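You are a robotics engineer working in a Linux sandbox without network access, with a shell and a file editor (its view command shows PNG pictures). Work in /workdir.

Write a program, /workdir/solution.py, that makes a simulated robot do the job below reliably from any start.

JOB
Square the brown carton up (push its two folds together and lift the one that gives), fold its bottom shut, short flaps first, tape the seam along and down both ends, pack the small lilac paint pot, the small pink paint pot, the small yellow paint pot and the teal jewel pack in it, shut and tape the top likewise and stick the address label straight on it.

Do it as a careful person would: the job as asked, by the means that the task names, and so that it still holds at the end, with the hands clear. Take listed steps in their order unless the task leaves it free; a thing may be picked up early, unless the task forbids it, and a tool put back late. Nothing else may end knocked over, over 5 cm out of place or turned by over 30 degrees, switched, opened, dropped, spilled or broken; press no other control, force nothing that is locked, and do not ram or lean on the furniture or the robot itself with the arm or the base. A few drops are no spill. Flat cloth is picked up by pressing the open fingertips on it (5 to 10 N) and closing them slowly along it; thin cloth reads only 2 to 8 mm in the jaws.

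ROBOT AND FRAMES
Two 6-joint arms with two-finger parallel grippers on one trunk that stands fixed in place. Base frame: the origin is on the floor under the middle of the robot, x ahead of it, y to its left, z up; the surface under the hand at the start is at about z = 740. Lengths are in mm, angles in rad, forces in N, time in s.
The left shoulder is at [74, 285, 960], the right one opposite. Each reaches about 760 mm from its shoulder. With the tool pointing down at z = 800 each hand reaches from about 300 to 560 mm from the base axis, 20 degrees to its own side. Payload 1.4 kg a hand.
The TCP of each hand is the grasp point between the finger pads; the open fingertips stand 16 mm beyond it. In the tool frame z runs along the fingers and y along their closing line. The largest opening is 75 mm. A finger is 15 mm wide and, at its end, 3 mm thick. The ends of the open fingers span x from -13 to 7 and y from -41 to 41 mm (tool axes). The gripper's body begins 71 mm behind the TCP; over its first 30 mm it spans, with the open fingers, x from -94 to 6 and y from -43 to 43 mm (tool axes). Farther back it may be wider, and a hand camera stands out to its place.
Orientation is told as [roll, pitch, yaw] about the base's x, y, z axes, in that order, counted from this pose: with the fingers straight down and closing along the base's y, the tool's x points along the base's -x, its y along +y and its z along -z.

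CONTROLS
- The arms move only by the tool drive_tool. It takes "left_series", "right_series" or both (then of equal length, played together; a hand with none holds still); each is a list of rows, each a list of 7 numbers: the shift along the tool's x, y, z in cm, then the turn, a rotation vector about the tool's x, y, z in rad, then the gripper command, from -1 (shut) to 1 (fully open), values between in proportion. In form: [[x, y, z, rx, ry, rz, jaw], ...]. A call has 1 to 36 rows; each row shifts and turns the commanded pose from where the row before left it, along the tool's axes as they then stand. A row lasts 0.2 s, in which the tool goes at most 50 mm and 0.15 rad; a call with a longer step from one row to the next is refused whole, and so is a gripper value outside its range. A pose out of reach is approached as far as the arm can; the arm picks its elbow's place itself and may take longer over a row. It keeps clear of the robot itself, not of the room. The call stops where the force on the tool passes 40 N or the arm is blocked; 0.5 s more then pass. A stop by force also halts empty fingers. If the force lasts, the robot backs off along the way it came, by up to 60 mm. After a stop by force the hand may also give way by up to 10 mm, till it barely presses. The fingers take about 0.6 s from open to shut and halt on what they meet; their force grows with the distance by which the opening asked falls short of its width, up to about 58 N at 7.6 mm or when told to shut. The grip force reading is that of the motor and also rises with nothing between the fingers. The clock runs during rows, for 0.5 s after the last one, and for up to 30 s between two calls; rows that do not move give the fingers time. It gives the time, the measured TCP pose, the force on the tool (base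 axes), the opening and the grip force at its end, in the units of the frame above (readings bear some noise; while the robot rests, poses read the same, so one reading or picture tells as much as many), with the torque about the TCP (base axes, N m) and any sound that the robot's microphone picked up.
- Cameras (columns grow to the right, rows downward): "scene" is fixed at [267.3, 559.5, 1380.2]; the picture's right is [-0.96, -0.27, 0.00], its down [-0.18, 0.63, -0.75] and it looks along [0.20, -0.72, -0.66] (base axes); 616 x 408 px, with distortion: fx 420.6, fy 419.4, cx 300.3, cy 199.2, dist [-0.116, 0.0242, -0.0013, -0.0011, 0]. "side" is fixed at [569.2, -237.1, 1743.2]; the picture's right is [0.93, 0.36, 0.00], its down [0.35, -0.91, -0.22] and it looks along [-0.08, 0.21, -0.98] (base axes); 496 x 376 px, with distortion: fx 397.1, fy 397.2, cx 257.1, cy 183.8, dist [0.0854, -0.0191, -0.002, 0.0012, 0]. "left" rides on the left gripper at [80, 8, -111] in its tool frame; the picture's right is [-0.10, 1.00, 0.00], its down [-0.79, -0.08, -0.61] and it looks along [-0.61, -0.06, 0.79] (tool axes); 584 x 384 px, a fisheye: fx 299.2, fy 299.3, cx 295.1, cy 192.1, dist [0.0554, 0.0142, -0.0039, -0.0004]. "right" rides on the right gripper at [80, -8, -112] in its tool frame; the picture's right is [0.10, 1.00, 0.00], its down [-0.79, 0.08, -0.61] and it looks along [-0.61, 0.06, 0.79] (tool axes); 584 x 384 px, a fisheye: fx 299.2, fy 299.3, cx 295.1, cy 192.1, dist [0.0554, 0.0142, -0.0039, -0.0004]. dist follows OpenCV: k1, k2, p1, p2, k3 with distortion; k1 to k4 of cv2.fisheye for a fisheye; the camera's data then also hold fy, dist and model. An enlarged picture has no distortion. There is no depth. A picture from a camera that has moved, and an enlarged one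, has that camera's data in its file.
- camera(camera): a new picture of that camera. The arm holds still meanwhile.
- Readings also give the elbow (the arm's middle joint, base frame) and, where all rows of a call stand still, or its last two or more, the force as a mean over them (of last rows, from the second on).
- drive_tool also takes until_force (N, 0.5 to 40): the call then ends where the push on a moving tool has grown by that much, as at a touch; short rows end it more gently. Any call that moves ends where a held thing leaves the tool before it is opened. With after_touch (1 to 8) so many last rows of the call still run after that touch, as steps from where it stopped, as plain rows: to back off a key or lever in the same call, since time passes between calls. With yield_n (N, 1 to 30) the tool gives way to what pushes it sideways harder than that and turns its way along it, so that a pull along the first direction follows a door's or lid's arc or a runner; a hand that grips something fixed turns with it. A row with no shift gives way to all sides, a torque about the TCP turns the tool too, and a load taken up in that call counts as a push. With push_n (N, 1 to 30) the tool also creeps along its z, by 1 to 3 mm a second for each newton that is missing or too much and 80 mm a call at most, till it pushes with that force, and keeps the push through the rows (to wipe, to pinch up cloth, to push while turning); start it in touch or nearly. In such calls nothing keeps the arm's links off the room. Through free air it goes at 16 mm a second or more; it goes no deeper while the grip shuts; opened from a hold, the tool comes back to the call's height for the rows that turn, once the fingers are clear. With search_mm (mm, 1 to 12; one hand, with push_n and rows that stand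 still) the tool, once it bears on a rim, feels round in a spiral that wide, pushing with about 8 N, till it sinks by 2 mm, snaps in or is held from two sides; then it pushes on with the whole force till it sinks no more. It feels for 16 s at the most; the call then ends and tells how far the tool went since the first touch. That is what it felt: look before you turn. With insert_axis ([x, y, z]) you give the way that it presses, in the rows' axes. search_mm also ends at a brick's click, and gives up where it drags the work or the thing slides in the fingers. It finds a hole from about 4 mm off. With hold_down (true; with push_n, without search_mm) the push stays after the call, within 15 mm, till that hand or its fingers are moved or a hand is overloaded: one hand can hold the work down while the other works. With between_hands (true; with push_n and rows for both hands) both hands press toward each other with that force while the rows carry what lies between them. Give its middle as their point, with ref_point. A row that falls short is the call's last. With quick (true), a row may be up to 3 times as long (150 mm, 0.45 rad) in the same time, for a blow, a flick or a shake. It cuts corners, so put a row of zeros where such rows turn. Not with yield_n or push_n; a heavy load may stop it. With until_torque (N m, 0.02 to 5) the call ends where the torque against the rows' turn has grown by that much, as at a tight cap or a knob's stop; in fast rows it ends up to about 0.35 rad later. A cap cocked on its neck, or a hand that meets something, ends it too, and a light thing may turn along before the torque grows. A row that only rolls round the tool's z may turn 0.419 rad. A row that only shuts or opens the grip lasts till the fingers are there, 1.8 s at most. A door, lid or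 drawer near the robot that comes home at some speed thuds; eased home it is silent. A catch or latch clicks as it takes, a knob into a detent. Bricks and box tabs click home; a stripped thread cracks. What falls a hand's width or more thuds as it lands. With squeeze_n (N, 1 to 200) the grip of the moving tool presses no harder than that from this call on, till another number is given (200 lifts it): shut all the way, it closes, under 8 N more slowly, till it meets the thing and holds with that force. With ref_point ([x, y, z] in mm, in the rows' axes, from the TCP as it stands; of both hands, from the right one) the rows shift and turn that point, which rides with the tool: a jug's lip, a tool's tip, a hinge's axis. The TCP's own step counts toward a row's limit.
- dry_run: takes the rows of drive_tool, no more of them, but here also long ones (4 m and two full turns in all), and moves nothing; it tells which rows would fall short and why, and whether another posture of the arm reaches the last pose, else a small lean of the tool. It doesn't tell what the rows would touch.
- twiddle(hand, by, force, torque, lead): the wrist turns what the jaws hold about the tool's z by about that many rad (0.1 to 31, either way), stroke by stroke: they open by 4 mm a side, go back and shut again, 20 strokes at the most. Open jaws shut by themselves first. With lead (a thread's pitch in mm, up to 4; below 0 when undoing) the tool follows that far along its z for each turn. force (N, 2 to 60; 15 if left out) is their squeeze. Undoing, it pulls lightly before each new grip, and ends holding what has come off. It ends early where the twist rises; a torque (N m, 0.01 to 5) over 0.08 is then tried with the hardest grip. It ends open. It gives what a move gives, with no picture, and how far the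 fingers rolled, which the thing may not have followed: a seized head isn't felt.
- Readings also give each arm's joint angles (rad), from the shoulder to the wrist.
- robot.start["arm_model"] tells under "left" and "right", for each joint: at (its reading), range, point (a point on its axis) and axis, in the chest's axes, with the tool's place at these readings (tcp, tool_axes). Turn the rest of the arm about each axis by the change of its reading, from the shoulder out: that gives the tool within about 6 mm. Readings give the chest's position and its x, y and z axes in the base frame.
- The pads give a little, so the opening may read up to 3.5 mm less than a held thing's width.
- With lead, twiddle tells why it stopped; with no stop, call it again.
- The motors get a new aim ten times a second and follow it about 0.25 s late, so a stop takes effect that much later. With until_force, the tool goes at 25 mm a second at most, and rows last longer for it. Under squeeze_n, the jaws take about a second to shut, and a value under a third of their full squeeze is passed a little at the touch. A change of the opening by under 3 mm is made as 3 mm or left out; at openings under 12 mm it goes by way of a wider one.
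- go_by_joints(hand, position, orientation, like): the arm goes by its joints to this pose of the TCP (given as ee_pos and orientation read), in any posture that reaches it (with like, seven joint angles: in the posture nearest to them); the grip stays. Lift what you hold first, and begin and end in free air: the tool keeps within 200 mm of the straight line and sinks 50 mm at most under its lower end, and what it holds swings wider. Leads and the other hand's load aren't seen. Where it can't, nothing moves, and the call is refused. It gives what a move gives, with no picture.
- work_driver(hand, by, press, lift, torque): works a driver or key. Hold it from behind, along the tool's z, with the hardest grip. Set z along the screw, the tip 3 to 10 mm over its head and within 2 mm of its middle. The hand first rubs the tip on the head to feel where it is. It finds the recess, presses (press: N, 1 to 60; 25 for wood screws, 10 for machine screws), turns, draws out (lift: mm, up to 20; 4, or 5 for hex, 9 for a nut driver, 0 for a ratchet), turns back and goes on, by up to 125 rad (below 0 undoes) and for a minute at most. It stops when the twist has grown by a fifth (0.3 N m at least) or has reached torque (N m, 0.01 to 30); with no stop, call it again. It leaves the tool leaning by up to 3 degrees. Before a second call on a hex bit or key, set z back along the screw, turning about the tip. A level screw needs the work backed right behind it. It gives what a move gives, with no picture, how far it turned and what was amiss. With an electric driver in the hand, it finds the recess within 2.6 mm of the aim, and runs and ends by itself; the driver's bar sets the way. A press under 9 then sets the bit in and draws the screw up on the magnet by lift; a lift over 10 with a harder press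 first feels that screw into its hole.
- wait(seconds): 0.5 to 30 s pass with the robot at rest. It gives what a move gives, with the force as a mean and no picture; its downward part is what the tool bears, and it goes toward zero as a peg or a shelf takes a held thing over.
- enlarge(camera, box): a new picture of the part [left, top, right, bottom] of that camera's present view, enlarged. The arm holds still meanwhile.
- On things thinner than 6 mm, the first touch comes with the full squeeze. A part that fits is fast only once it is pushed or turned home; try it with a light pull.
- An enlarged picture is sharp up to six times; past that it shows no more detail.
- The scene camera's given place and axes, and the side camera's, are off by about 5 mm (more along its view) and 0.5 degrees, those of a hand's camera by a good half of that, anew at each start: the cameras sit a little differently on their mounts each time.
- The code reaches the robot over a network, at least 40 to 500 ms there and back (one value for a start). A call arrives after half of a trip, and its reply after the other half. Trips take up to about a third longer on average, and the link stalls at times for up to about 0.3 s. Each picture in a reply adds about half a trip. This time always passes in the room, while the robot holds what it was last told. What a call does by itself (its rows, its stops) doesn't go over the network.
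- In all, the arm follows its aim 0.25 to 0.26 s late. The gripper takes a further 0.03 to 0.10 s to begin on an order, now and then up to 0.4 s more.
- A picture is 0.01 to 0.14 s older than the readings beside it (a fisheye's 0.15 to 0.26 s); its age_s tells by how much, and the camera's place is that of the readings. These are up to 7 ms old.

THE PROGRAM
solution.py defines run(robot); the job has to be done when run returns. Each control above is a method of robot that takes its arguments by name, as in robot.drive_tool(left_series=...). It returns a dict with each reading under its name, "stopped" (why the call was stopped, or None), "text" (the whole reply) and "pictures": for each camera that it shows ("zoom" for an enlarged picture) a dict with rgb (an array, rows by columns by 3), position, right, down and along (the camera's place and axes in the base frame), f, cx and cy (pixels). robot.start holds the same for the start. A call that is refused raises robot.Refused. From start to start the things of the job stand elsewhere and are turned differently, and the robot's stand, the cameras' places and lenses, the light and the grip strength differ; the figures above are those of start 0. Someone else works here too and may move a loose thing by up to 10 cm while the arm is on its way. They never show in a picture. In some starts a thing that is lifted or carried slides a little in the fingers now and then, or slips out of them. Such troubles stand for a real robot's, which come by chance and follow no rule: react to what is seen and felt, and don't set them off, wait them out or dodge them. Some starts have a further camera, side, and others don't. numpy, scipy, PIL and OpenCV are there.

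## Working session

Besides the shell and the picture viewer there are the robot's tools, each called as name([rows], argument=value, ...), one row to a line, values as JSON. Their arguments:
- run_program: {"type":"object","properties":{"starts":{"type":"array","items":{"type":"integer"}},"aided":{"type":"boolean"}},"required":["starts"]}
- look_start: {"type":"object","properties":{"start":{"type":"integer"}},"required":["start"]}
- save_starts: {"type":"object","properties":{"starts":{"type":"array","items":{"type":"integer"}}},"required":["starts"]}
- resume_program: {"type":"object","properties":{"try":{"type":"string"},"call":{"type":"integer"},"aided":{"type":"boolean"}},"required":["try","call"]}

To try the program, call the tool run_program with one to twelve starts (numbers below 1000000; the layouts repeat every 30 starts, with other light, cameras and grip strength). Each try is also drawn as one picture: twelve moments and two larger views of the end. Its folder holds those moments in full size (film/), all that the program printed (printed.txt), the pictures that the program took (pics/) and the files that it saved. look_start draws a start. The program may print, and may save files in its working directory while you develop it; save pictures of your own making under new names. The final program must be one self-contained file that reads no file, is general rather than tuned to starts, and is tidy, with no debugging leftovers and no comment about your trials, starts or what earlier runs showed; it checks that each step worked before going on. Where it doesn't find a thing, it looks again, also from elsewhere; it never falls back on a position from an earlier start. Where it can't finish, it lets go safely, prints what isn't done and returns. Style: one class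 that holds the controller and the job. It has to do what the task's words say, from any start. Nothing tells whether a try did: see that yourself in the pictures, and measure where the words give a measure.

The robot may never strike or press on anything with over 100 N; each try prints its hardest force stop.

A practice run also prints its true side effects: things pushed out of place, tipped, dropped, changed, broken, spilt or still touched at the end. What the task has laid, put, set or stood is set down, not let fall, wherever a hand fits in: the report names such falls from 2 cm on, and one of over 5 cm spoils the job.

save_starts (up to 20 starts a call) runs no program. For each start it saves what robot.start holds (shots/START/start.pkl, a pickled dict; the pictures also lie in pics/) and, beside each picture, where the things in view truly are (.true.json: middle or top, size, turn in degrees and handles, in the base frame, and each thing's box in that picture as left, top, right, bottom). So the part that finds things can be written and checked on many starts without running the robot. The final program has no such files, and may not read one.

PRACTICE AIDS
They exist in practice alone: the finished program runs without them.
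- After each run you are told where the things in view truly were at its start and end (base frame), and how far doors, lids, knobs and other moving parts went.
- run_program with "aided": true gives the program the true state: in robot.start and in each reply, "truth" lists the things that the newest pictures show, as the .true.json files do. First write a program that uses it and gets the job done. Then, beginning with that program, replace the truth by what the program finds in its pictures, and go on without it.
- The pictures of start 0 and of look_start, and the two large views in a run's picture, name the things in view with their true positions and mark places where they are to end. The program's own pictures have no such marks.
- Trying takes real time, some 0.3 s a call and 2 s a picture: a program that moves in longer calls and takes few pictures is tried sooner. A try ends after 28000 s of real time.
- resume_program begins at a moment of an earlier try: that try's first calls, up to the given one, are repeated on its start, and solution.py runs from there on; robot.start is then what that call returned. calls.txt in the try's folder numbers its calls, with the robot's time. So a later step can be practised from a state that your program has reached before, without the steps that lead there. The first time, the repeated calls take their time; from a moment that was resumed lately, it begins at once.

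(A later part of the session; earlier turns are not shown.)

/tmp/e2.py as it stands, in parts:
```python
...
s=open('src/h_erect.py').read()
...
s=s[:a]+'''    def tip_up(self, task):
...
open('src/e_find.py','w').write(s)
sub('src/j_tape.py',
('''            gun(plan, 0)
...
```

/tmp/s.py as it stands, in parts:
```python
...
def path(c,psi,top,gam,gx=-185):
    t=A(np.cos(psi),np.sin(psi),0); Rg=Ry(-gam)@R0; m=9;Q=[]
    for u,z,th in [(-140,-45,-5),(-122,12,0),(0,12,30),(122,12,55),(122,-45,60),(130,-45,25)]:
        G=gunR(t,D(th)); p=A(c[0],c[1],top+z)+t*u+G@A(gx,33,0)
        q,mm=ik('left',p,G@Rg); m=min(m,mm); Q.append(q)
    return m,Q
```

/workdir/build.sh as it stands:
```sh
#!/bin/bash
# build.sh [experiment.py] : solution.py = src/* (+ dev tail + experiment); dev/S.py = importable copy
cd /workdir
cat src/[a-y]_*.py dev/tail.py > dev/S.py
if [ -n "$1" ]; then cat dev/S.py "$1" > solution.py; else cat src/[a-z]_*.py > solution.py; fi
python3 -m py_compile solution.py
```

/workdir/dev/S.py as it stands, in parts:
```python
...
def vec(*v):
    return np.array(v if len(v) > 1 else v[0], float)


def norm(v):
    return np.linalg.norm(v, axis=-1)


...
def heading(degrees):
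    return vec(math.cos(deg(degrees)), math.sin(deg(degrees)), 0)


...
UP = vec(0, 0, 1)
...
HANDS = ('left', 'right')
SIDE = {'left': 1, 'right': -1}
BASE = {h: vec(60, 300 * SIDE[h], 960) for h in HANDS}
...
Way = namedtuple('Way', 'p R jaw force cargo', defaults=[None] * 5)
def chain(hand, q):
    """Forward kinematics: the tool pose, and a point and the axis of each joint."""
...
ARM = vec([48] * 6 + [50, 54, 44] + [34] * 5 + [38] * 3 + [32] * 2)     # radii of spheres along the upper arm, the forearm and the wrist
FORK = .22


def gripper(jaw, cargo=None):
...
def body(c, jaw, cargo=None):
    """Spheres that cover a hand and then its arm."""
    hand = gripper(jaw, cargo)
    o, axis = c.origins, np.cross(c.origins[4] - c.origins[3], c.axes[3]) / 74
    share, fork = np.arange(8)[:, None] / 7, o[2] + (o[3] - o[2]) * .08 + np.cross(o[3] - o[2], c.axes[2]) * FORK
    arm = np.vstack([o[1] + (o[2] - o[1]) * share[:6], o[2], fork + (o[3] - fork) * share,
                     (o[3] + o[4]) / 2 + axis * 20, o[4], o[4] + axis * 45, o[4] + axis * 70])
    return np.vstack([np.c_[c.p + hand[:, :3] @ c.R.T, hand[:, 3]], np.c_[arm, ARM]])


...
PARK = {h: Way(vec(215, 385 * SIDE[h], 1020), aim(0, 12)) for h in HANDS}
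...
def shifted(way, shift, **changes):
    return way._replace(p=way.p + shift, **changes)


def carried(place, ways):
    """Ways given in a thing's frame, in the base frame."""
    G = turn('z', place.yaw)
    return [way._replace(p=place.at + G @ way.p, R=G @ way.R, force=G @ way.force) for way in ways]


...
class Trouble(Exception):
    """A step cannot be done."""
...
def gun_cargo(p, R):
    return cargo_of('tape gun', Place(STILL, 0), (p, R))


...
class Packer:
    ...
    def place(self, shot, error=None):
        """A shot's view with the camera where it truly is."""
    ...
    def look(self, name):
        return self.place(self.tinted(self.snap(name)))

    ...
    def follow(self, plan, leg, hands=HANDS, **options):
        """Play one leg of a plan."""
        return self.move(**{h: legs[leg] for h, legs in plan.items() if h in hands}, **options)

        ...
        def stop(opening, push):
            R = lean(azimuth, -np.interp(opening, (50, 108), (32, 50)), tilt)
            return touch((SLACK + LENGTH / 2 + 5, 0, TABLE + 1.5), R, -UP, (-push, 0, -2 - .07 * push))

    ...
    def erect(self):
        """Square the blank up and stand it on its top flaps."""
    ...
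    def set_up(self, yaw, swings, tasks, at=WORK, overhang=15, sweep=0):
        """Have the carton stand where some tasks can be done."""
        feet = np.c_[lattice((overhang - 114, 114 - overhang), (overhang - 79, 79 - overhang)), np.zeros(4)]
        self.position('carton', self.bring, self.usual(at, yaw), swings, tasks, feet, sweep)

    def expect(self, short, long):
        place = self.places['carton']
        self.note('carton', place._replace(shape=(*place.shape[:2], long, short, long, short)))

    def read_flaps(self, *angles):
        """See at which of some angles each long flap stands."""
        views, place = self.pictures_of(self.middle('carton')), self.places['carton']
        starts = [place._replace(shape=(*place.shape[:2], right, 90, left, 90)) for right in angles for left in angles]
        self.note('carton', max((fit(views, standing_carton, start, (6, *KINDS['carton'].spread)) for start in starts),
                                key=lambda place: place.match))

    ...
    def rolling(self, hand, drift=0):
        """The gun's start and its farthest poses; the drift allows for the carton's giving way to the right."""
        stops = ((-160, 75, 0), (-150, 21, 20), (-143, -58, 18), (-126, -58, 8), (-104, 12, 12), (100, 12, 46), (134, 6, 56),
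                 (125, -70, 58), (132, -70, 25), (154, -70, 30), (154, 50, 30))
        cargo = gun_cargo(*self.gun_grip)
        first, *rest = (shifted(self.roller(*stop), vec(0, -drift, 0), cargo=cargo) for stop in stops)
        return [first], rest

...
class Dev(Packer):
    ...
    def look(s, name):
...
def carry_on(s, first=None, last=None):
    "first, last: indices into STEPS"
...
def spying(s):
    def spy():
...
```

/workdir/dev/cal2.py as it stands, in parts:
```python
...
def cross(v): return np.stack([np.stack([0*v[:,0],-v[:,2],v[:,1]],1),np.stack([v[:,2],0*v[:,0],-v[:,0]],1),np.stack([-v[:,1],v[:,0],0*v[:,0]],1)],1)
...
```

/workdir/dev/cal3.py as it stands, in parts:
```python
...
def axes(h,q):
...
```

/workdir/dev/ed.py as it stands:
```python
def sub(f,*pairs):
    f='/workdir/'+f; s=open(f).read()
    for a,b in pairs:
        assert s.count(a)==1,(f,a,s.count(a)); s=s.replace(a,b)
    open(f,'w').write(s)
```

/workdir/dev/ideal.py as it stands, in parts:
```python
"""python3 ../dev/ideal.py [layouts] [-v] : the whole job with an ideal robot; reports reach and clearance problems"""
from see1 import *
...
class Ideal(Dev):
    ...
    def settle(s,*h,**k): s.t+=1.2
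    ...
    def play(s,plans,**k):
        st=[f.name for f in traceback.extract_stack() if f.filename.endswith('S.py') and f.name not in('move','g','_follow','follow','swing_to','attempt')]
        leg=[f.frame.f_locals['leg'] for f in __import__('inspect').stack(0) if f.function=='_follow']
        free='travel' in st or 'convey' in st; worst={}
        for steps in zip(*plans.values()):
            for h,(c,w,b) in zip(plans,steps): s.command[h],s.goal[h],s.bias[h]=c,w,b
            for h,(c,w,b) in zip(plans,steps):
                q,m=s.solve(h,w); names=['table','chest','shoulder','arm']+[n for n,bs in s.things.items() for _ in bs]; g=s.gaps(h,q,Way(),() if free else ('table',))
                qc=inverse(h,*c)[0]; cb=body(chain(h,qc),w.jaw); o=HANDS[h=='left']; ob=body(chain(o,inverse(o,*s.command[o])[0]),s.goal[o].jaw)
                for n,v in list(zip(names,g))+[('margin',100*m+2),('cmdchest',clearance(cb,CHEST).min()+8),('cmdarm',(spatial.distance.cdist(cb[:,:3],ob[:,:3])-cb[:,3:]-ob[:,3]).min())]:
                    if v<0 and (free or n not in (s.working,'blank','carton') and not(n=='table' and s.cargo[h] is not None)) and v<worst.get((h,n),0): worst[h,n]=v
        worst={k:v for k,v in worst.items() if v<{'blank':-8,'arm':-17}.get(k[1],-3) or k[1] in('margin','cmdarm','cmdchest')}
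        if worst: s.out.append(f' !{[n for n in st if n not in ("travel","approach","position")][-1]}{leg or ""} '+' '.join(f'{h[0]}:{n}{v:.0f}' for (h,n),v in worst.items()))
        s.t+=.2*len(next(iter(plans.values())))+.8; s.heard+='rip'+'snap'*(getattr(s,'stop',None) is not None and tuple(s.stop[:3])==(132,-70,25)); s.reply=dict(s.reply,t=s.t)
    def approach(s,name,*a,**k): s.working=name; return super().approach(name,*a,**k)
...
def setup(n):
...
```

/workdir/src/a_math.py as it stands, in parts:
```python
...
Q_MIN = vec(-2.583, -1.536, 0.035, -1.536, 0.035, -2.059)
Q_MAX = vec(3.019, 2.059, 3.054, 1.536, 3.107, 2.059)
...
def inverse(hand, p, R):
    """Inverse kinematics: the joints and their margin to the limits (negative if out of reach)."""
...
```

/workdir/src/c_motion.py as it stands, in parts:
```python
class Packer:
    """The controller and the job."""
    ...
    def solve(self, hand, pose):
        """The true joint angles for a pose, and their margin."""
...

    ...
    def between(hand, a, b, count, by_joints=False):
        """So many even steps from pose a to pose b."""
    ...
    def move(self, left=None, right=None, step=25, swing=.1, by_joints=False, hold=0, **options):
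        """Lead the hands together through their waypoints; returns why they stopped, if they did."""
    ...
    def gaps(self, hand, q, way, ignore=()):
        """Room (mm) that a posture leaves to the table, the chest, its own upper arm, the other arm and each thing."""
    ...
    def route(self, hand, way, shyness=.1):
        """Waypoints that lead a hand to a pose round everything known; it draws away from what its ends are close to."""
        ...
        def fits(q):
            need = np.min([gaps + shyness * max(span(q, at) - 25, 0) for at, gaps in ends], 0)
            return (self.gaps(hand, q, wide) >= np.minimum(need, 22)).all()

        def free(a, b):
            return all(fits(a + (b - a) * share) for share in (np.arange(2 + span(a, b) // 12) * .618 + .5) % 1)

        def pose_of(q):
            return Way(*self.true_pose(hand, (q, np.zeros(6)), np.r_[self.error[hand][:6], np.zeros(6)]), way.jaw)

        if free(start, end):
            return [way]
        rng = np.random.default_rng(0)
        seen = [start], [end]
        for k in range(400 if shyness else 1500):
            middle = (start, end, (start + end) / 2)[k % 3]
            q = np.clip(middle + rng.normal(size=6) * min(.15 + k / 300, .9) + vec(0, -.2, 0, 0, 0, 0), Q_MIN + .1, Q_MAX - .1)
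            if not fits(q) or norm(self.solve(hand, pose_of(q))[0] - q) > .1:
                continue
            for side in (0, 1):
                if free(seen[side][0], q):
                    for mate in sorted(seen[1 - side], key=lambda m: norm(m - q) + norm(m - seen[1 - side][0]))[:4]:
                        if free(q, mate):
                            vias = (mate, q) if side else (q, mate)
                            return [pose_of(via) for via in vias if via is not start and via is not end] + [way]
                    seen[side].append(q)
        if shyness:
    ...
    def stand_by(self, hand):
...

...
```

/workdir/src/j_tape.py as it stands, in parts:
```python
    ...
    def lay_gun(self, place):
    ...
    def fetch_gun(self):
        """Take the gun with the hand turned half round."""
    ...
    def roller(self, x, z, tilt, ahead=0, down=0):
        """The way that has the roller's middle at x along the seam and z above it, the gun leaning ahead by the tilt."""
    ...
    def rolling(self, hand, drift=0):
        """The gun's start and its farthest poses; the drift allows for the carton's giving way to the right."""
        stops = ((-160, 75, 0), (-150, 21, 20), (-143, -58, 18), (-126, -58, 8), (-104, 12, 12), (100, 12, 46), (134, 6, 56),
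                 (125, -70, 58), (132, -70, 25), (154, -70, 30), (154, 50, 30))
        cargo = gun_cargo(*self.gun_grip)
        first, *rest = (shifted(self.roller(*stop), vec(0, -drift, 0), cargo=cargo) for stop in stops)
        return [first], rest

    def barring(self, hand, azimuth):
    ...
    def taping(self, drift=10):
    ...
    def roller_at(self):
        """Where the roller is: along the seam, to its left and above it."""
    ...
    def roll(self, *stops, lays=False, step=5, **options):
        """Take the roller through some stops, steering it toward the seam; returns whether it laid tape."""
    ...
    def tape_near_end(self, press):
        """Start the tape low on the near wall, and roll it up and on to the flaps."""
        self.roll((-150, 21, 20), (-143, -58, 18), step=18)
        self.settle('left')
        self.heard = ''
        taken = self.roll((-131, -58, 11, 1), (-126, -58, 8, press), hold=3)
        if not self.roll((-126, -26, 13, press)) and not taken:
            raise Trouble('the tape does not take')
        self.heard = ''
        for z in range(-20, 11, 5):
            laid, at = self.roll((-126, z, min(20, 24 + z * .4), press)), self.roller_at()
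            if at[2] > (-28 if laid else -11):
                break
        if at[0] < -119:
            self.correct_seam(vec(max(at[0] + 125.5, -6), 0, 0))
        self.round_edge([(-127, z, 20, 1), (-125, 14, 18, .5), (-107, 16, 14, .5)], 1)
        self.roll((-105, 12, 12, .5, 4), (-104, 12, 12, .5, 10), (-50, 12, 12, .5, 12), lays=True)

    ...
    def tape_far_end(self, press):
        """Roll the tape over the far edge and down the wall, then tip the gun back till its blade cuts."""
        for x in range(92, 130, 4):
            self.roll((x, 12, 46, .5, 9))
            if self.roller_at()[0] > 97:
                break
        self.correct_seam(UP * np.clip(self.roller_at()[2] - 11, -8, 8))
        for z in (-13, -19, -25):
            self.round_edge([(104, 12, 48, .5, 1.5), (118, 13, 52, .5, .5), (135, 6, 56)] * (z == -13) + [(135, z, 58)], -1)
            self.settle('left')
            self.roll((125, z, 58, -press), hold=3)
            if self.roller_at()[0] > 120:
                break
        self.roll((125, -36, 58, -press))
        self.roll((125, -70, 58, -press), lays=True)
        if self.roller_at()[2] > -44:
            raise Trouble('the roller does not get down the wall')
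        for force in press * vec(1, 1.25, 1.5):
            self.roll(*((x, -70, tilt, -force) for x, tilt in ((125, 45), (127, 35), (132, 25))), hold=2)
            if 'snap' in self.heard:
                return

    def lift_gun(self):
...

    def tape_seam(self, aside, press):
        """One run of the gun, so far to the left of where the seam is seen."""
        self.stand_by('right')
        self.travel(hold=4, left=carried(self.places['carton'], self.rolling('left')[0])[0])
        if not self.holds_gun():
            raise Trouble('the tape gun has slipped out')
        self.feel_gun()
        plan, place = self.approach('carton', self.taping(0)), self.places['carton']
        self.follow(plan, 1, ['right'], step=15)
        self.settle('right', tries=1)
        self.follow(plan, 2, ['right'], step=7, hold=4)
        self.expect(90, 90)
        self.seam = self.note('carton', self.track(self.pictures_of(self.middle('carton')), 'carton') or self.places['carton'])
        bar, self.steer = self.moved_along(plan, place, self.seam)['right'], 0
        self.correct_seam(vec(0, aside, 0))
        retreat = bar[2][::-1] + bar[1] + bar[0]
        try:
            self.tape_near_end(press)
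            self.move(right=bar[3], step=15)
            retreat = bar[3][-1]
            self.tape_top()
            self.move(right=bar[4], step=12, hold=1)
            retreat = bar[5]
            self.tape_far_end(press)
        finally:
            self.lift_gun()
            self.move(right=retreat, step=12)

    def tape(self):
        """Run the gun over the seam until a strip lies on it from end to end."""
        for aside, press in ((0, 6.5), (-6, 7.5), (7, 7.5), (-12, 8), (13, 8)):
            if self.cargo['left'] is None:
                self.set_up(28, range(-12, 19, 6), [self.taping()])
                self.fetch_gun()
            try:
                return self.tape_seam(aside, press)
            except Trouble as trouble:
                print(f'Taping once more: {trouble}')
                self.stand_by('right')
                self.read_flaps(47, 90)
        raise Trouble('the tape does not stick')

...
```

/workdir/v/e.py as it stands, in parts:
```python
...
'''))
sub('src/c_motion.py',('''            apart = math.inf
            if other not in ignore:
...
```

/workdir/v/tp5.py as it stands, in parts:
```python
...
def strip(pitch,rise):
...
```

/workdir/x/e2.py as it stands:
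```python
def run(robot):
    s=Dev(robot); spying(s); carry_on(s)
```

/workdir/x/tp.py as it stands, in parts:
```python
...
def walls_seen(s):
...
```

```bash
cd /workdir; python3 - <<'EOF'
import sys; sys.path.insert(0,'dev')
from ed import sub
sub('src/j_tape.py',
("""        stops = ((-160, 75, 0), (-150, 21, 20), (-143, -58, 18), (-126, -58, 8), (-104, 12, 12), (100, 12, 46), (134, 6, 56),
                 (125, -70, 58), (132, -70, 25), (154, -70, 30), (154, 50, 30))
        cargo = gun_cargo(*self.gun_grip)
        first, *rest = (shifted(self.roller(*stop), vec(0, -drift, 0), cargo=cargo) for stop in stops)
        return [first], rest
""","""        stops = ((-160, 75, 0), (-150, 21, 20), (-143, -50, 18), (-126, -50, 9), (-104, 12, 12), (100, 12, 46), (134, 6, 56),
                 (125, -66, 58), (132, -60, 25), (154, -60, 30), (154, 50, 30))
        cargo = gun_cargo(*self.gun_grip)
        first, *rest = (shifted(self.roller(*stop), vec(0, -drift, 0), cargo=cargo) for stop in stops)
        return [shifted(first, vec(0, 35, 0))], rest
"""),
('''        """Start the tape low on the near wall, and roll it up and on to the flaps."""
        self.roll((-150, 21, 20), (-143, -58, 18), step=18)''','''        """Start the tape half way down the near wall, and roll it up and on to the flaps."""
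        self.roll((-152, 40, 18), (-150, 21, 20), (-143, -50, 18), step=18)'''),
("self.roll((-131, -58, 11, 1), (-126, -58, 8, press), hold=3)","self.roll((-131, -50, 12, 1), (-126, -50, 9, press), hold=3)"),
("""        self.roll((125, -36, 58, -press))
        self.roll((125, -70, 58, -press), lays=True)
        if self.roller_at()[2] > -44:
            raise Trouble('the roller does not get down the wall')
        for force in press * vec(1, 1.25, 1.5):
            self.roll(*((x, -70, tilt, -force) for x, tilt in ((125, 45), (127, 35), (132, 25))), hold=2)
            if 'snap' in self.heard:
                return
""","""        unbroken, rips = 'snap' not in self.heard, self.heard.count('rip')
        for z in (-36, *range(-52, -81, -4)):
            self.roll((125, z, 58, -press))
            if self.roller_at()[2] < -43:
                break
            unbroken = 'snap' not in self.heard
        if not unbroken or self.roller_at()[2] > -43 or self.heard.count('rip') == rips:
            raise Trouble('the tape does not stick down the far wall')
        for force in press * vec(1, 1.2, 1.4):
            self.roll(*((x, z + 3, tilt, -force) for x, tilt in ((125, 45), (127, 35), (132, 25))), hold=2)
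            if self.heard.endswith('snap'):
                return
"""),
('''    def tape_seam(self, aside, press):
        """One run of the gun, so far to the left of where the seam is seen."""
''','''    def tape_seam(self, station, aside, press):
        """One run of the gun, so far to the left of where the seam is seen."""
'''),
("""        self.follow(plan, 1, ['right'], step=15)
        self.settle('right', tries=1)
        self.follow(plan, 2, ['right'], step=7, hold=4)
        self.expect(90, 90)
""","""        if norm(place.at - station.at) > 30 or self.follow(plan, 1, ['right'], step=15):
            raise Trouble('the carton does not stand right for taping')
        self.settle('right', tries=1)
        if self.follow(plan, 2, ['right'], step=7, hold=4):
            self.move(right=plan['right'][1] + plan['right'][0], step=12)
            raise Trouble('the right hand does not get the flaps down')
        self.expect(90, 90)
"""),
("""        for aside, press in ((0, 6.5), (-6, 7.5), (7, 7.5), (-12, 8), (13, 8)):
            if self.cargo['left'] is None:
                self.set_up(28, range(-12, 19, 6), [self.taping()])
                self.fetch_gun()
            try:
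                return self.tape_seam(aside, press)
            except Trouble as trouble:
                print(f'Taping once more: {trouble}')
                self.stand_by('right')
                self.read_flaps(47, 90)
""","""        station = self.places['carton']
        for aside, press in ((0, 6.5), (-5, 6.5), (5, 7), (-10, 7), (10, 7)):
            if self.cargo['left'] is None:
                self.set_up(28, range(-12, 19, 6), [self.taping()])
                station = self.places['carton']
                self.fetch_gun()
            try:
                return self.tape_seam(station, aside, press)
            except Trouble as trouble:
                print(f'Taping once more: {trouble}')
                self.stand_by('right')
                self.read_flaps(47, 90)
            if self.cargo['left'] is not None and norm(self.places['carton'].at - station.at) > 15:
                self.lay_gun(self.gun_rest)
"""))
sub('dev/ideal.py',("tuple(s.stop[:3])==(132,-70,25)","tuple(s.stop[:3:2])==(132,25)"))
EOF
./build.sh x/e2.py; cd v; export OMP_NUM_THREADS=1; (timeout 560 python3 ../dev/ideal.py 0 1 2 3 4 5 6 7 8 9 > i1.txt 2>&1 &) ; timeout 560 python3 ../dev/ideal.py 10 11 13 14 16 17 18 21 24 25 > i2.txt 2>&1; sleep 20; cat i1.txt i2.txt | cut -c1-420; tail -5 ../dev/ideal.py
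```

```text
multiprocessing.pool.RemoteTraceback: 
"""
Traceback (most recent call last):
  File "/workdir/v/../dev/ideal.py", line 53, in job
    s=setup(n); t0=time.process_time()
  File "/workdir/v/../dev/ideal.py", line 47, in setup
    s,_=mapped(n,Ideal); s.out=[]; s.working=None; s.packed=[]; s.heard=''; s.gun_grip=GUN_GRIP; s.taped=s.stop=None; s.depth=0; s.gun_home=s.places['tape gun']
        ~~~~~~^^^^^^^^^
  File "/workdir/dev/see1.py", line 27, in mapped
    s,shots=packer(n,cls); s.__dict__.update(fetch(f'/workdir/v/map{n}.pkl')); return s,shots
            ~~~~~~^^^^^^^
  File "/workdir/dev/see1.py", line 5, in packer
    shots,mount,T,fixed=raw(n)
                        ~~~^^^
  File "/workdir/dev/see1.py", line 3, in raw
    def raw(n): return fetch(sorted(glob.glob(f'/workdir/runs/*_start{n}/shots.pkl'))[-1])
                             ~~~~~~~~~~~~~~~~~~~~~~~~~~~~~~~~~~~~~~~~~~~~~~~~~~~~~~~~^^^^
IndexError: list index out of range
"""

The above exception was the direct cause of the following exception:

Traceback (most recent call last):
  File "/workdir/v/../dev/ideal.py", line 61, in <module>
    for r in pmap(job,ns): print(r)
             ~~~~^^^^^^^^
  File "/workdir/dev/see1.py", line 24, in pmap
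    with mp.Pool(os.cpu_count()) as p: return p.map(f,xs,1)
                                              ~~~~~^^^^^^^^
IndexError: list index out of range
            s.out.append(f'FAILED {step[0]} {e!r} '+str([(f.name,f.lineno) for f in traceback.extract_tb(e.__traceback__) if f.name!='g'][-4:])); break
    return f'== {n}: sim {s.t:.0f} cpu {time.process_time()-t0:.0f}: '+'; '.join(k for k,_ in itertools.groupby(s.out)).replace(';   !','\n   !')
if __name__=='__main__':
    ns=[int(a) for a in sys.argv[1:] if a.isdigit()] or LAYS
    for r in pmap(job,ns): print(r)
```

```bash
cd /workdir/v; grep -n "LAYS" ../dev/see1.py | head -2; ls map*.pkl | tr '\n' ' '; export OMP_NUM_THREADS=1; timeout 570 python3 ../dev/ideal.py > i1.txt 2>&1; cut -c1-400 i1.txt
```

```text
25:LAYS=[int(f.split('start')[1].split('/')[0]) for f in glob.glob('/workdir/runs/*/shots.pkl')]; LAYS=sorted({n for n in LAYS if n<30})
map0.pkl map1.pkl map10.pkl map11.pkl map12.pkl map13.pkl map15.pkl map2.pkl map24.pkl map3.pkl map4.pkl map5.pkl map6.pkl map7.pkl map8.pkl map9.pkl Taping once more: a pose is out of the left arm's reach
Taping once more: a pose is out of the left arm's reach
Taping once more: a pose is out of the left arm's reach
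Taping once more: a pose is out of the left arm's reach
Taping once more: a pose is out of the left arm's reach
== 0: sim 1142 cpu 36: erect(400 30 87°)14 cpu11; reloc lilac(460 -258>460 -380); reloc yellow(529 -183>440 -300); horts(400 20 90°)14;  !fold_shorts[2] l:arm-19 r:arm-19;  !fold_shorts[3] l:arm-18 r:arm-18; longs(400 20 28°)14; 0.8; h_gun(408 464 70°)14; pack(380 -40 35°)14; pack(380 -40 52°)14; 0.4; 0.9; horts(400 20 90°)14;  !fold_shorts[2] l:arm-19 r:arm-19;  !fold_shorts[3] l:arm-17 r:arm-17;
== 1: sim 1116 cpu 36: erect(400 -19 87°)14 cpu11; reloc pink(356 -227>300 -460); horts(400 3 90°)14;  !fold_shorts[2] l:arm-22 r:arm-22;  !fold_shorts[3] l:arm-19 r:arm-19; longs(400 3 22°)14; 0.9; h_gun(383 415 70°)14; pack(380 -57 35°)14; pack(380 -57 52°)14; 0.4; 0.9; horts(400 3 90°)14;  !fold_shorts[2] l:arm-22 r:arm-22;  !fold_shorts[3] l:arm-19 r:arm-19; longs(400 3 22°)14; 0.9
== 2: sim 378 cpu 43: erect(400 -68 111°)9 cpu17; reloc yellow(332 -301>320 -520); horts(400 -17 90°)14; longs(375 -17 22°)14; 0.7; h_gun(358 340 70°)14; FAILED close_bottom Trouble('the tape does not stick') [('job', 55), ('<lambda>', 50), ('close', 2134), ('tape', 2124)]
== 3: sim 1123 cpu 34: erect(475 -19 87°)14 cpu9; reloc pink(308 -103>380 -460); horts(400 3 90°)14; longs(400 3 22°)14; 0.9; h_gun(408 415 70°)14; pack(380 -57 35°)14; pack(380 -57 52°)14; 0.4; 0.9; horts(400 -22 90°)14;  !fold_shorts[2] l:arm-17 r:arm-17;  !fold_shorts[3] l:arm-17 r:arm-17; longs(400 3 22°)14; 0.9
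== 4: sim 1185 cpu 42: erect(400 120 110°)12 via(434 178 155°) cpu21; reloc pink(517 -125>540 -200); erect(425 120 110°)14; horts(425 45 90°)14;  !fold_shorts[2] l:arm-20 r:arm-20;  !fold_shorts[3] l:arm-17 r:arm-17; longs(425 45 28°)14; 0.8; h_gun(360 528 85°)14; pack(405 10 35°)14; pack(405 10 52°)14; 0.4; 0.9; reloc jewel(702 -155>540 -200); reloc lilac(753 -102>540 -200); horts(425 45 90°)14; 
== 5: sim 1188 cpu 32: erect(425 31 95°)14 cpu12; reloc yellow(341 -266>360 -320); reloc pink(471 -241>420 -420); reloc jewel(259 -111>320 -420); horts(400 20 90°)14; longs(400 20 28°)14; 0.8;  !fold_longs[4] l:cmdarm-1 r:cmdarm-1; h_gun(383 465 70°)14; pack(380 -40 35°)14; pack(380 -40 52°)14; 0.4; 0.9; horts(400 20 90°)14;  !fold_shorts[2] l:arm-18 r:arm-18; longs(400 20 28°)14; 0.8;  !fold_long
== 6: sim 1192 cpu 39: erect(400 120 110°)11 via(364 191 149°) cpu16; reloc jewel(528 -150>560 -220); erect(400 95 102°)14; reloc lilac(614 -124>620 -280); horts(425 45 90°)14;  !fold_shorts[2] l:arm-21 r:arm-21;  !fold_shorts[3] l:arm-18 r:arm-18; longs(425 45 28°)13; 1.0; h_gun(360 528 85°)14; pack(405 10 35°)14; pack(405 10 52°)14; 0.4; 0.9; reloc pink(706 -60>540 -200); horts(425 45 90°)14;  !
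== 7: sim 1096 cpu 21: erect(375 80 103°)14; horts(400 4 90°)14;  !fold_shorts[2] l:arm-28 r:arm-28;  !fold_shorts[3] l:arm-24 r:arm-24; longs(400 4 22°)14; 0.9;  !fold_longs[3] l:arm-19 r:arm-19; h_gun(408 414 70°)14; pack(380 -56 35°)14; pack(380 -56 52°)14; 0.4; 0.9; horts(400 -21 90°)14;  !fold_shorts[2] l:arm-28 r:arm-28;  !fold_shorts[3] l:arm-24 r:arm-24 l:cmdarm-1 r:cmdarm-1; longs(400 4 2
== 8: sim 1143 cpu 27: erect(400 5 103°)14 cpu7; reloc lilac(391 -262>320 -400); reloc yellow(267 -148>360 -340); horts(400 19 90°)14;  !fold_shorts[2] l:arm-20 r:arm-20;  !fold_shorts[3] l:arm-19 r:arm-19; longs(400 19 28°)14; 0.8; h_gun(408 439 70°)14; pack(380 -41 35°)14; pack(380 -41 52°)14; 0.4; 0.9; horts(400 19 85°)14;  !fold_shorts[2] l:arm-19 r:arm-19;  !fold_shorts[3] l:arm-19 r:arm-19; 
== 9: sim 1121 cpu 27: erect(375 -20 87°)14 cpu9; reloc jewel(286 -304>380 -440); reloc pink(409 -321>440 -360);  !fold_shorts[2] l:arm-21 r:arm-21;  !fold_shorts[3] l:arm-18 r:arm-18; longs(400 26 28°)14; 0.8; h_gun(383 414 78°)14; pack(380 -59 35°)14; pack(380 -59 52°)14; 0.4; 0.9; horts(400 -24 90°)14;  !fold_shorts[2] l:arm-22 r:arm-22;  !fold_shorts[3] l:arm-21 r:arm-21; longs(400 1 22°)14; 0
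== 10: sim 1101 cpu 27: erect(450 30 111°)9 cpu8;  !stand_by l:blank-9; horts(400 2 90°)14;  !fold_shorts[2] l:arm-20 r:arm-20;  !fold_shorts[3] l:arm-20 r:arm-20; longs(425 27 28°)14; 0.8; h_gun(433 414 70°)14; pack(405 -58 35°)14; pack(405 -58 52°)14; 0.4; 0.9; horts(400 -23 90°)14;  !fold_shorts[2] l:arm-20 r:arm-20;  !fold_shorts[3] l:arm-20 r:arm-20; longs(425 27 28°)14; 1.0
== 11: sim 1121 cpu 28: erect(375 -21 103°)14 cpu9; reloc lilac(273 -182>340 -460); horts(400 2 90°)14; longs(400 27 28°)14; 0.8; h_gun(384 413 70°)14; pack(380 -58 35°)14; pack(380 -58 52°)14; 0.4; 0.2; 0.7; horts(400 2 90°)14; longs(400 27 28°)14; 0.8
== 12: sim 1238 cpu 86: erect(350 120 93°)7 via(369 218 142°) cpu31; reloc pink(462 -84>540 -200); erect(375 144 93°)4 via(337 186 142°) cpu19; reloc lilac(599 -68>600 -260); erect(375 144 93°)4 cpu16; erect(400 94 109°)14; horts(400 45 95°)14; longs(400 45 28°)14; 0.9; h_gun(360 528 85°)14; pack(405 10 35°)14; pack(405 10 52°)14; 0.4; 0.9;  !take[2] r:label-13;  !grip r:label-8; reloc yellow(750 
== 13: sim 1119 cpu 20: erect(400 30 95°)13; reloc lilac(339 -239>500 -420); horts(400 19 90°)14;  !fold_shorts[2] l:arm-18 r:arm-18;  !fold_shorts[3] l:arm-18 r:arm-18; longs(400 19 28°)14; 0.8; h_gun(408 464 70°)14; pack(380 -41 35°)14; pack(380 -41 52°)14; 0.4; 0.9; horts(400 19 90°)14;  !fold_shorts[2] l:arm-18 r:arm-18;  !fold_shorts[3] l:arm-18 r:arm-18; longs(400 19 28°)14; 0.8
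== 15: sim 541 cpu 14: erect(450 244 109°)14 via(240 412 138°);  !watch r:room-12; reloc yellow(490 130>490 130); reloc lilac(525 216>600 -40); reloc lilac(600 -40>500 40); reloc jewel(616 121>616 121);  !slide_blank[2] l:chest-13 l:cmdchest-12;  !slide_blank[3] l:chest-13 l:cmdchest-16;  !slide_blank[4] l:chest-8 l:cmdchest-4; erect(450 244 109°)14; reloc lilac(500 40>500 40); reloc yellow(490 13
== 24: sim 1071 cpu 18: horts(400 20 90°)14;  !fold_shorts[2] l:arm-19 r:arm-19;  !fold_shorts[3] l:arm-17 r:arm-17; longs(400 20 28°)14; 0.8; h_gun(408 465 70°)14; pack(380 -15 35°)14; pack(380 -15 52°)14; 0.4; 0.3; 0.8; horts(400 20 90°)14;  !fold_shorts[2] l:arm-20 r:arm-20; longs(400 20 28°)14; 0.8
```

```bash
cd /workdir/v; sed -i "s/'arm':-17/'arm':-29/" ../dev/ideal.py; cat > g5.py <<'EOF'
import sys; sys.path.insert(0,'../dev')
from ideal import *
s=setup(2); s.erect()
f=Packer.tape_seam
def g(s,*a):
    try: f(s,*a)
    except Trouble: print([(x.name,x.lineno) for x in traceback.extract_tb(sys.exc_info()[2])], s.stop, s.places['carton'][:2]); 
    c=s.places['carton']
    for st in ((-160,75,0),(-152,40,18),(-150,21,20),(-143,-50,18),(-126,-50,9),(-126,-10,20),(-125,14,18),(-104,12,12),(-50,12,12),(-8,12,22),(34,12,36),(76,12,46),(135,6,56),(135,-13,58),(125,-80,58),(132,-60,25),(154,-60,30),(154,50,30),(-148,-50,20),(-148,50,20)):
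        print(st,['%.2f'%s.solve('left',carried(c,[shifted(s.roller(*st),vec(0,y,0))])[0])[1] for y in (-10,0,10,35)])
    sys.exit()
Ideal.tape_seam=g
s.close_bottom()
EOF
OMP_NUM_THREADS=1 python3 g5.py
```

```text
[('g', 6), ('tape_seam', 2080), ('travel', 916), ('swing_to', 821), ('move', 2397), ('move', 773)] None (array([375. , -16.6,   0. ]), np.float64(22.0))
(-160, 75, 0) ['0.89', '0.86', '0.84', '0.78']
(-152, 40, 18) ['0.78', '0.75', '0.72', '0.66']
(-150, 21, 20) ['0.72', '0.69', '0.66', '0.59']
(-143, -50, 18) ['0.52', '0.48', '0.45', '0.37']
(-126, -50, 9) ['0.51', '0.48', '0.44', '0.37']
(-126, -10, 20) ['0.64', '0.61', '0.58', '0.51']
(-125, 14, 18) ['0.71', '0.68', '0.66', '0.59']
(-104, 12, 12) ['0.71', '0.68', '0.65', '0.59']
(-50, 12, 12) ['0.78', '0.75', '0.72', '0.66']
(-8, 12, 22) ['0.80', '0.79', '0.79', '0.77']
(34, 12, 36) ['0.71', '0.69', '0.67', '0.62']
(76, 12, 46) ['0.63', '0.61', '0.59', '0.54']
(135, 6, 56) ['0.52', '0.53', '0.52', '0.47']
(135, -13, 58) ['0.52', '0.53', '0.51', '0.47']
(125, -80, 58) ['0.56', '0.54', '0.52', '0.48']
(132, -60, 25) ['0.61', '0.59', '0.57', '0.53']
(154, -60, 30) ['0.58', '0.56', '0.55', '0.50']
(154, 50, 30) ['0.58', '0.56', '0.54', '0.50']
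(-148, -50, 20) ['0.52', '0.48', '0.45', '0.37']
(-148, 50, 20) ['0.82', '0.79', '0.76', '0.70']
```

```bash
cd /workdir/v; cat > g5.py <<'EOF'
import sys; sys.path.insert(0,'../dev')
from ideal import *
s=setup(2); s.erect()
def g(s,*a):
    s.stand_by('right'); w=carried(s.places['carton'], s.rolling('left')[0])[0]; r=s.route('left',w); p=[s.goal['left']]+r
    np.set_printoptions(precision=2)
    print(Q_MIN,Q_MAX)
    for a,b in zip(p,p[1:]):
        print('leg',s.solve('left',a),s.solve('left',b)); print(inverse('left',*a[:2]),inverse('left',*b[:2]))
        print(vec([s.solve('left',x)[1] for x in s.between('left',a,b,25,True)]))
    sys.exit()
Ideal.tape_seam=g
s.close_bottom()
EOF
OMP_NUM_THREADS=1 python3 g5.py; grep -n -A32 "^def inverse" ../src/a_math.py | cut -d- -f2-
```

```text
[-2.58 -1.54  0.04 -1.54  0.04 -2.06] [3.02 2.06 3.05 1.54 3.11 2.06]
leg (array([ 0.68,  0.27,  2.41,  0.44,  1.45, -1.23]), np.float64(0.6436652719884477)) (array([-0.38, -1.44,  2.47,  0.02,  1.44, -0.08]), np.float64(0.10005997735050443))
(array([ 0.69,  0.22,  2.43,  0.46,  1.47, -1.22]), np.float64(0.6244977111459828)) (array([-3.06, -0.84,  2.5 ,  3.62,  1.31,  2.83]), np.float64(-2.080364000611615))
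[ 0.64  0.64  0.63  0.6   0.47  0.35  0.23  0.1  -0.02 -0.15 -0.28 -0.4  -0.53 -0.66 -0.79 -0.91 -1.04 -1.18 -1.31 -1.44 -1.58 -1.73 -1.89 -2.15  0.1 ]
leg (array([-0.38, -1.44,  2.47,  0.02,  1.44, -0.08]), np.float64(0.10005997735050443)) (array([ 0.92, -0.54,  2.18, -0.19,  1.22,  0.28]), np.float64(0.874960086817139))
(array([-3.06, -0.84,  2.5 ,  3.62,  1.31,  2.83]), np.float64(-2.080364000611615)) (array([ 0.98, -0.56,  2.16, -0.15,  1.27,  0.25]), np.float64(0.8936233960483224))
[ 0.1   0.1   0.11  0.13 -0.38 -0.95 -0.9  -0.79 -0.66 -0.51 -0.37 -0.22 -0.07  0.08  0.22  0.37  0.52  0.67  0.8   0.81  0.83  0.84  0.85  0.86  0.87]
leg (array([ 0.92, -0.54,  2.18, -0.19,  1.22,  0.28]), np.float64(0.874960086817139)) (array([ 1.22, -0.52,  2.27, -0.29,  1.61,  0.02]), np.float64(0.7835819252871836))
(array([ 0.98, -0.56,  2.16, -0.15,  1.27,  0.25]), np.float64(0.8936233960483224)) (array([ 1.28, -0.53,  2.26, -0.26,  1.66, -0.01]), np.float64(0.7984869752760306))
[0.87 0.87 0.86 0.86 0.86 0.85 0.85 0.85 0.84 0.84 0.84 0.83 0.83 0.82 0.82 0.82 0.81 0.81 0.81 0.8  0.8  0.79 0.79 0.79 0.78]
112:def inverse(hand, p, R):
    """Inverse kinematics: the joints and their margin to the limits (negative if out of reach)."""
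    s = -SIDE[hand]
    w = p + R @ vec(-44, 0, -166.3) - BASE[hand]
    yaw = math.atan2(w[1], w[0])
    M = turn('z', -math.degrees(yaw)) @ R @ LINK_TO_TOOL.T
    pitch = math.atan2(-M[2, 0], M[0, 0])
    pitch += 2 * math.pi * (pitch < -math.pi / 2)
    x, z = math.hypot(w[0], w[1]) - 20 - 74 * math.cos(pitch), w[2] + 74 * math.sin(pitch)
    span, upper, fore = math.hypot(x, z), 264, math.hypot(245, 60)
    lean = math.atan2(x, z) - math.acos(min(1, (upper ** 2 + span ** 2 - fore ** 2) / (2 * upper * span)))
    droop = math.atan2(upper * math.cos(lean) - z, x - upper * math.sin(lean)) + math.atan2(60, 245)
    q = vec(s * yaw, lean, droop - lean + math.pi / 2, pitch - droop,
            math.pi / 2 - s * math.asin(max(-1, min(1, M[1, 0]))), s * math.atan2(-M[1, 2], M[1, 1]))
    return q, min((q - Q_MIN).min(), (Q_MAX - q).min(), (upper + fore - span) / 100)


def joint_torque(c, point, force, joints=6):
    """Torques (N m) with which the first joints exert a force at a point."""
    return (c.axes * np.cross(point - c.origins, force)).sum(1) / 1000 * (np.arange(6) < joints)


def own_weight(c):
    o = c.origins
    masses = (((o[1] + o[2]) / 2, 14.4, 2), ((o[2] + o[3]) / 2, 9.6, 3), (o[4], 8.5, 4),
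              (c.p + c.R @ vec(-27, 0, -98), 8.3, 6))
    return sum(joint_torque(c, point, weight * UP, joints) for point, weight, joints in masses)


def beads(radius, *corners, gap=18):
    """Spheres (x, y, z, radius) strung along a line through the corners."""
    points = np.vstack([np.linspace(a, b, 2 + int(norm(vec(b) - vec(a)) / gap))[:-1]
                        for a, b in zip(corners, corners[1:])] + [corners[-1]])
```

```bash
cd /workdir/v; cat > g5.py <<'EOF'
import sys; sys.path.insert(0,'../dev')
from ideal import *
s=setup(2); s.erect()
def g(s,*a):
    s.stand_by('right'); w=carried(s.places['carton'], s.rolling('left')[0])[0]
    names=['table','chest','shoulder','arm']+[n for n,bs in s.things.items() for _ in bs]
    a,b=s.solve('left',s.goal['left'])[0],s.solve('left',w)[0]; print(s.goal['left'].p,w.p,a,b)
    for t in np.linspace(0,1,11):
        G=s.gaps('left',a+(b-a)*t,Way(jaw=0)); k=np.argsort(G)[:3]; print('%.1f'%t,[(names[i],round(G[i])) for i in k])
    sys.exit()
Ideal.tape_seam=g
s.close_bottom()
EOF
OMP_NUM_THREADS=1 python3 g5.py
```

```text
[260.  165.8 787. ] [ 184.4  -60.1 1190.7] [ 0.7  0.3  2.4  0.4  1.5 -1.2] [ 1.2 -0.5  2.3 -0.3  1.6  0. ]
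0.0 [('carton', 20), ('table', 24), ('room', 25)]
0.1 [('carton', 11), ('room', 26), ('table', 27)]
0.2 [('carton', -29), ('table', 32), ('chest', 51)]
0.3 [('carton', -45), ('table', 40), ('chest', 53)]
0.4 [('carton', -52), ('table', 53), ('chest', 55)]
0.5 [('carton', -38), ('chest', 55), ('table', 66)]
0.6 [('carton', -27), ('chest', 47), ('table', 83)]
0.7 [('carton', -20), ('chest', 49), ('table', 108)]
0.8 [('carton', -28), ('chest', 60), ('table', 143)]
0.9 [('carton', -25), ('chest', 60), ('arm', 156)]
1.0 [('carton', 28), ('chest', 60), ('arm', 136)]
```

```bash
cd /workdir; python3 - <<'EOF'
import sys; sys.path.insert(0,'dev')
from ed import sub
sub('src/c_motion.py',
("""            return (self.gaps(hand, q, wide) >= np.minimum(need, 22)).all()
""","""            outreach = (chain(hand, q).origins[4] - BASE[hand]) @ heading(-SIDE[hand] * math.degrees(q[0]))
            return outreach > 70 and (self.gaps(hand, q, wide) >= np.minimum(need, 22)).all()
"""),
("""        seen = [start], [end]
        for k in range(400 if shyness else 1500):
            middle = (start, end, (start + end) / 2)[k % 3]
            q = np.clip(middle + rng.normal(size=6) * min(.15 + k / 300, .9) + vec(0, -.2, 0, 0, 0, 0), Q_MIN + .1, Q_MAX - .1)
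""","""        seen = [start], [end]
        lifted = [self.solve(hand, shifted(pose, lift * UP))[0] for lift in (70, 140, 220, 300) for pose in (now, way)]
        for k in range(400 if shyness else 1500):
            q = (start, end, (start + end) / 2)[k % 3] + rng.normal(size=6) * min(.15 + k / 300, .9) + vec(0, -.2, 0, 0, 0, 0)
            q = np.clip(lifted[k] if k < len(lifted) else q, Q_MIN + .1, Q_MAX - .1)
"""))
sub('src/a_math.py',("""    share, fork = np.arange(8)[:, None] / 7, o[2] + (o[3] - o[2]) * .08 + np.cross(o[3] - o[2], c.axes[2]) * FORK
""","""    share, fork = np.arange(8)[:, None] / 7, o[2] + (o[3] - o[2]) * .08 + np.cross(o[3] - o[2], c.axes[2]) * .22
"""),("\nFORK = .22\n","\n"))
EOF
sed -n 150,158p src/a_math.py | cut -c1-100; ./build.sh x/e2.py; cd v; cat > g6.py <<'EOF'
import sys; sys.path.insert(0,'../dev')
from S import *
for h in HANDS:
    q=inverse(h,*PARK[h][:2])[0]; c=chain(h,q); o=c.origins
    print(h,(o[4]-BASE[h])@heading(-SIDE[h]*math.degrees(q[0])),norm((o[4]-BASE[h])[:2]),np.cross(o[3]-o[2],c.axes[2])*.22)
EOF
python3 g6.py; export OMP_NUM_THREADS=1; timeout 570 python3 ../dev/ideal.py > i1.txt 2>&1; python3 - <<'EOF'
import re
for l in open('i1.txt'):
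    print(l[:22].strip(), *re.findall(r'(?:!|FAILED)[^;]*',l)[:8])
EOF
```

```text
PALM = np.vstack([beads(12, (-5, 34, -74), (-83, 34, -74), (-83, -34, -74), (-5, -34, -74), (-5, 34,
                  beads(15, (-80, 0, -74), (-80, 0, -102)), beads(30, (-46, 0, -100), (-46, 0, -175)
                  beads(6, (0, 0, -122), (70, 0, -122), gap=10), beads(16, (86, -6, -123), (86, 6, -
ARM = vec([48] * 6 + [50, 54, 44] + [34] * 5 + [38] * 3 + [32] * 2)     # radii of spheres along the


def gripper(jaw, cargo=None):
    """Spheres that cover a hand with what it holds, in tool axes."""
    finger = FINGER + vec(0, jaw / 2, 0, 0)
left 184.24190762915208 184.24190762915205 [-11.4  -5.9  54. ]
right 184.24190762915208 184.24190762915205 [-11.4   5.9  54. ]
== 0: sim 1133 cpu 30:
== 1: sim 1106 cpu 30:
== 2: sim 1139 cpu 46:
== 3: sim 1113 cpu 29:
== 4: sim 1177 cpu 45:
== 5: sim 1176 cpu 36: !fold_longs[4] l:cmdarm-1 r:cmdarm-1 !fold_longs[4] l:cmdarm-0 r:cmdarm-0

== 6: sim 1178 cpu 46:
== 7: sim 1086 cpu 26: !fold_shorts[3] l:cmdarm-1 r:cmdarm-1
== 8: sim 1136 cpu 31:
== 9: sim 1114 cpu 33:
== 10: sim 1093 cpu 34
== 11: sim 1110 cpu 34
== 12: sim 1223 cpu 10 !take[2] r:label-13 !grip r:label-8
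== 13: sim 1105 cpu 25
== 15: sim 537 cpu 18: !watch r:room-26 !slide_blank[2] l:chest-13 l:cmdchest-12 !slide_blank[3] l:chest-13 l:cmdchest-16 !slide_blank[4] l:chest-8 l:cmdchest-4 !slide_blank[1] l:chest-5 l:cmdchest-2 !slide_blank[2] l:chest-13 l:cmdchest-12 !slide_blank[3] l:chest-14 l:cmdchest-17 r:lilac pot-10 r:yellow pot-9 !convey r:room-20
== 24: sim 1058 cpu 20
```

```bash
cd /workdir; df -h . | tail -1
cat > x/exp2.py <<'EOF'
def run(robot):
    s = Dev(robot); spying(s); s.verbose = False; carry_on(s)
    for n in s.fixed: s.look(n)
    if len(s.done) == 8:
        with contextlib.suppress(Exception): walls_seen(s)
EOF
sed -n '/^def walls_seen/,$p' x/tp.py > x/walls.py; cat x/walls.py x/exp2.py > x/e2.py; ./build.sh x/e2.py
```

```text
/dev/vda        252G   12G   70G  14% /
```

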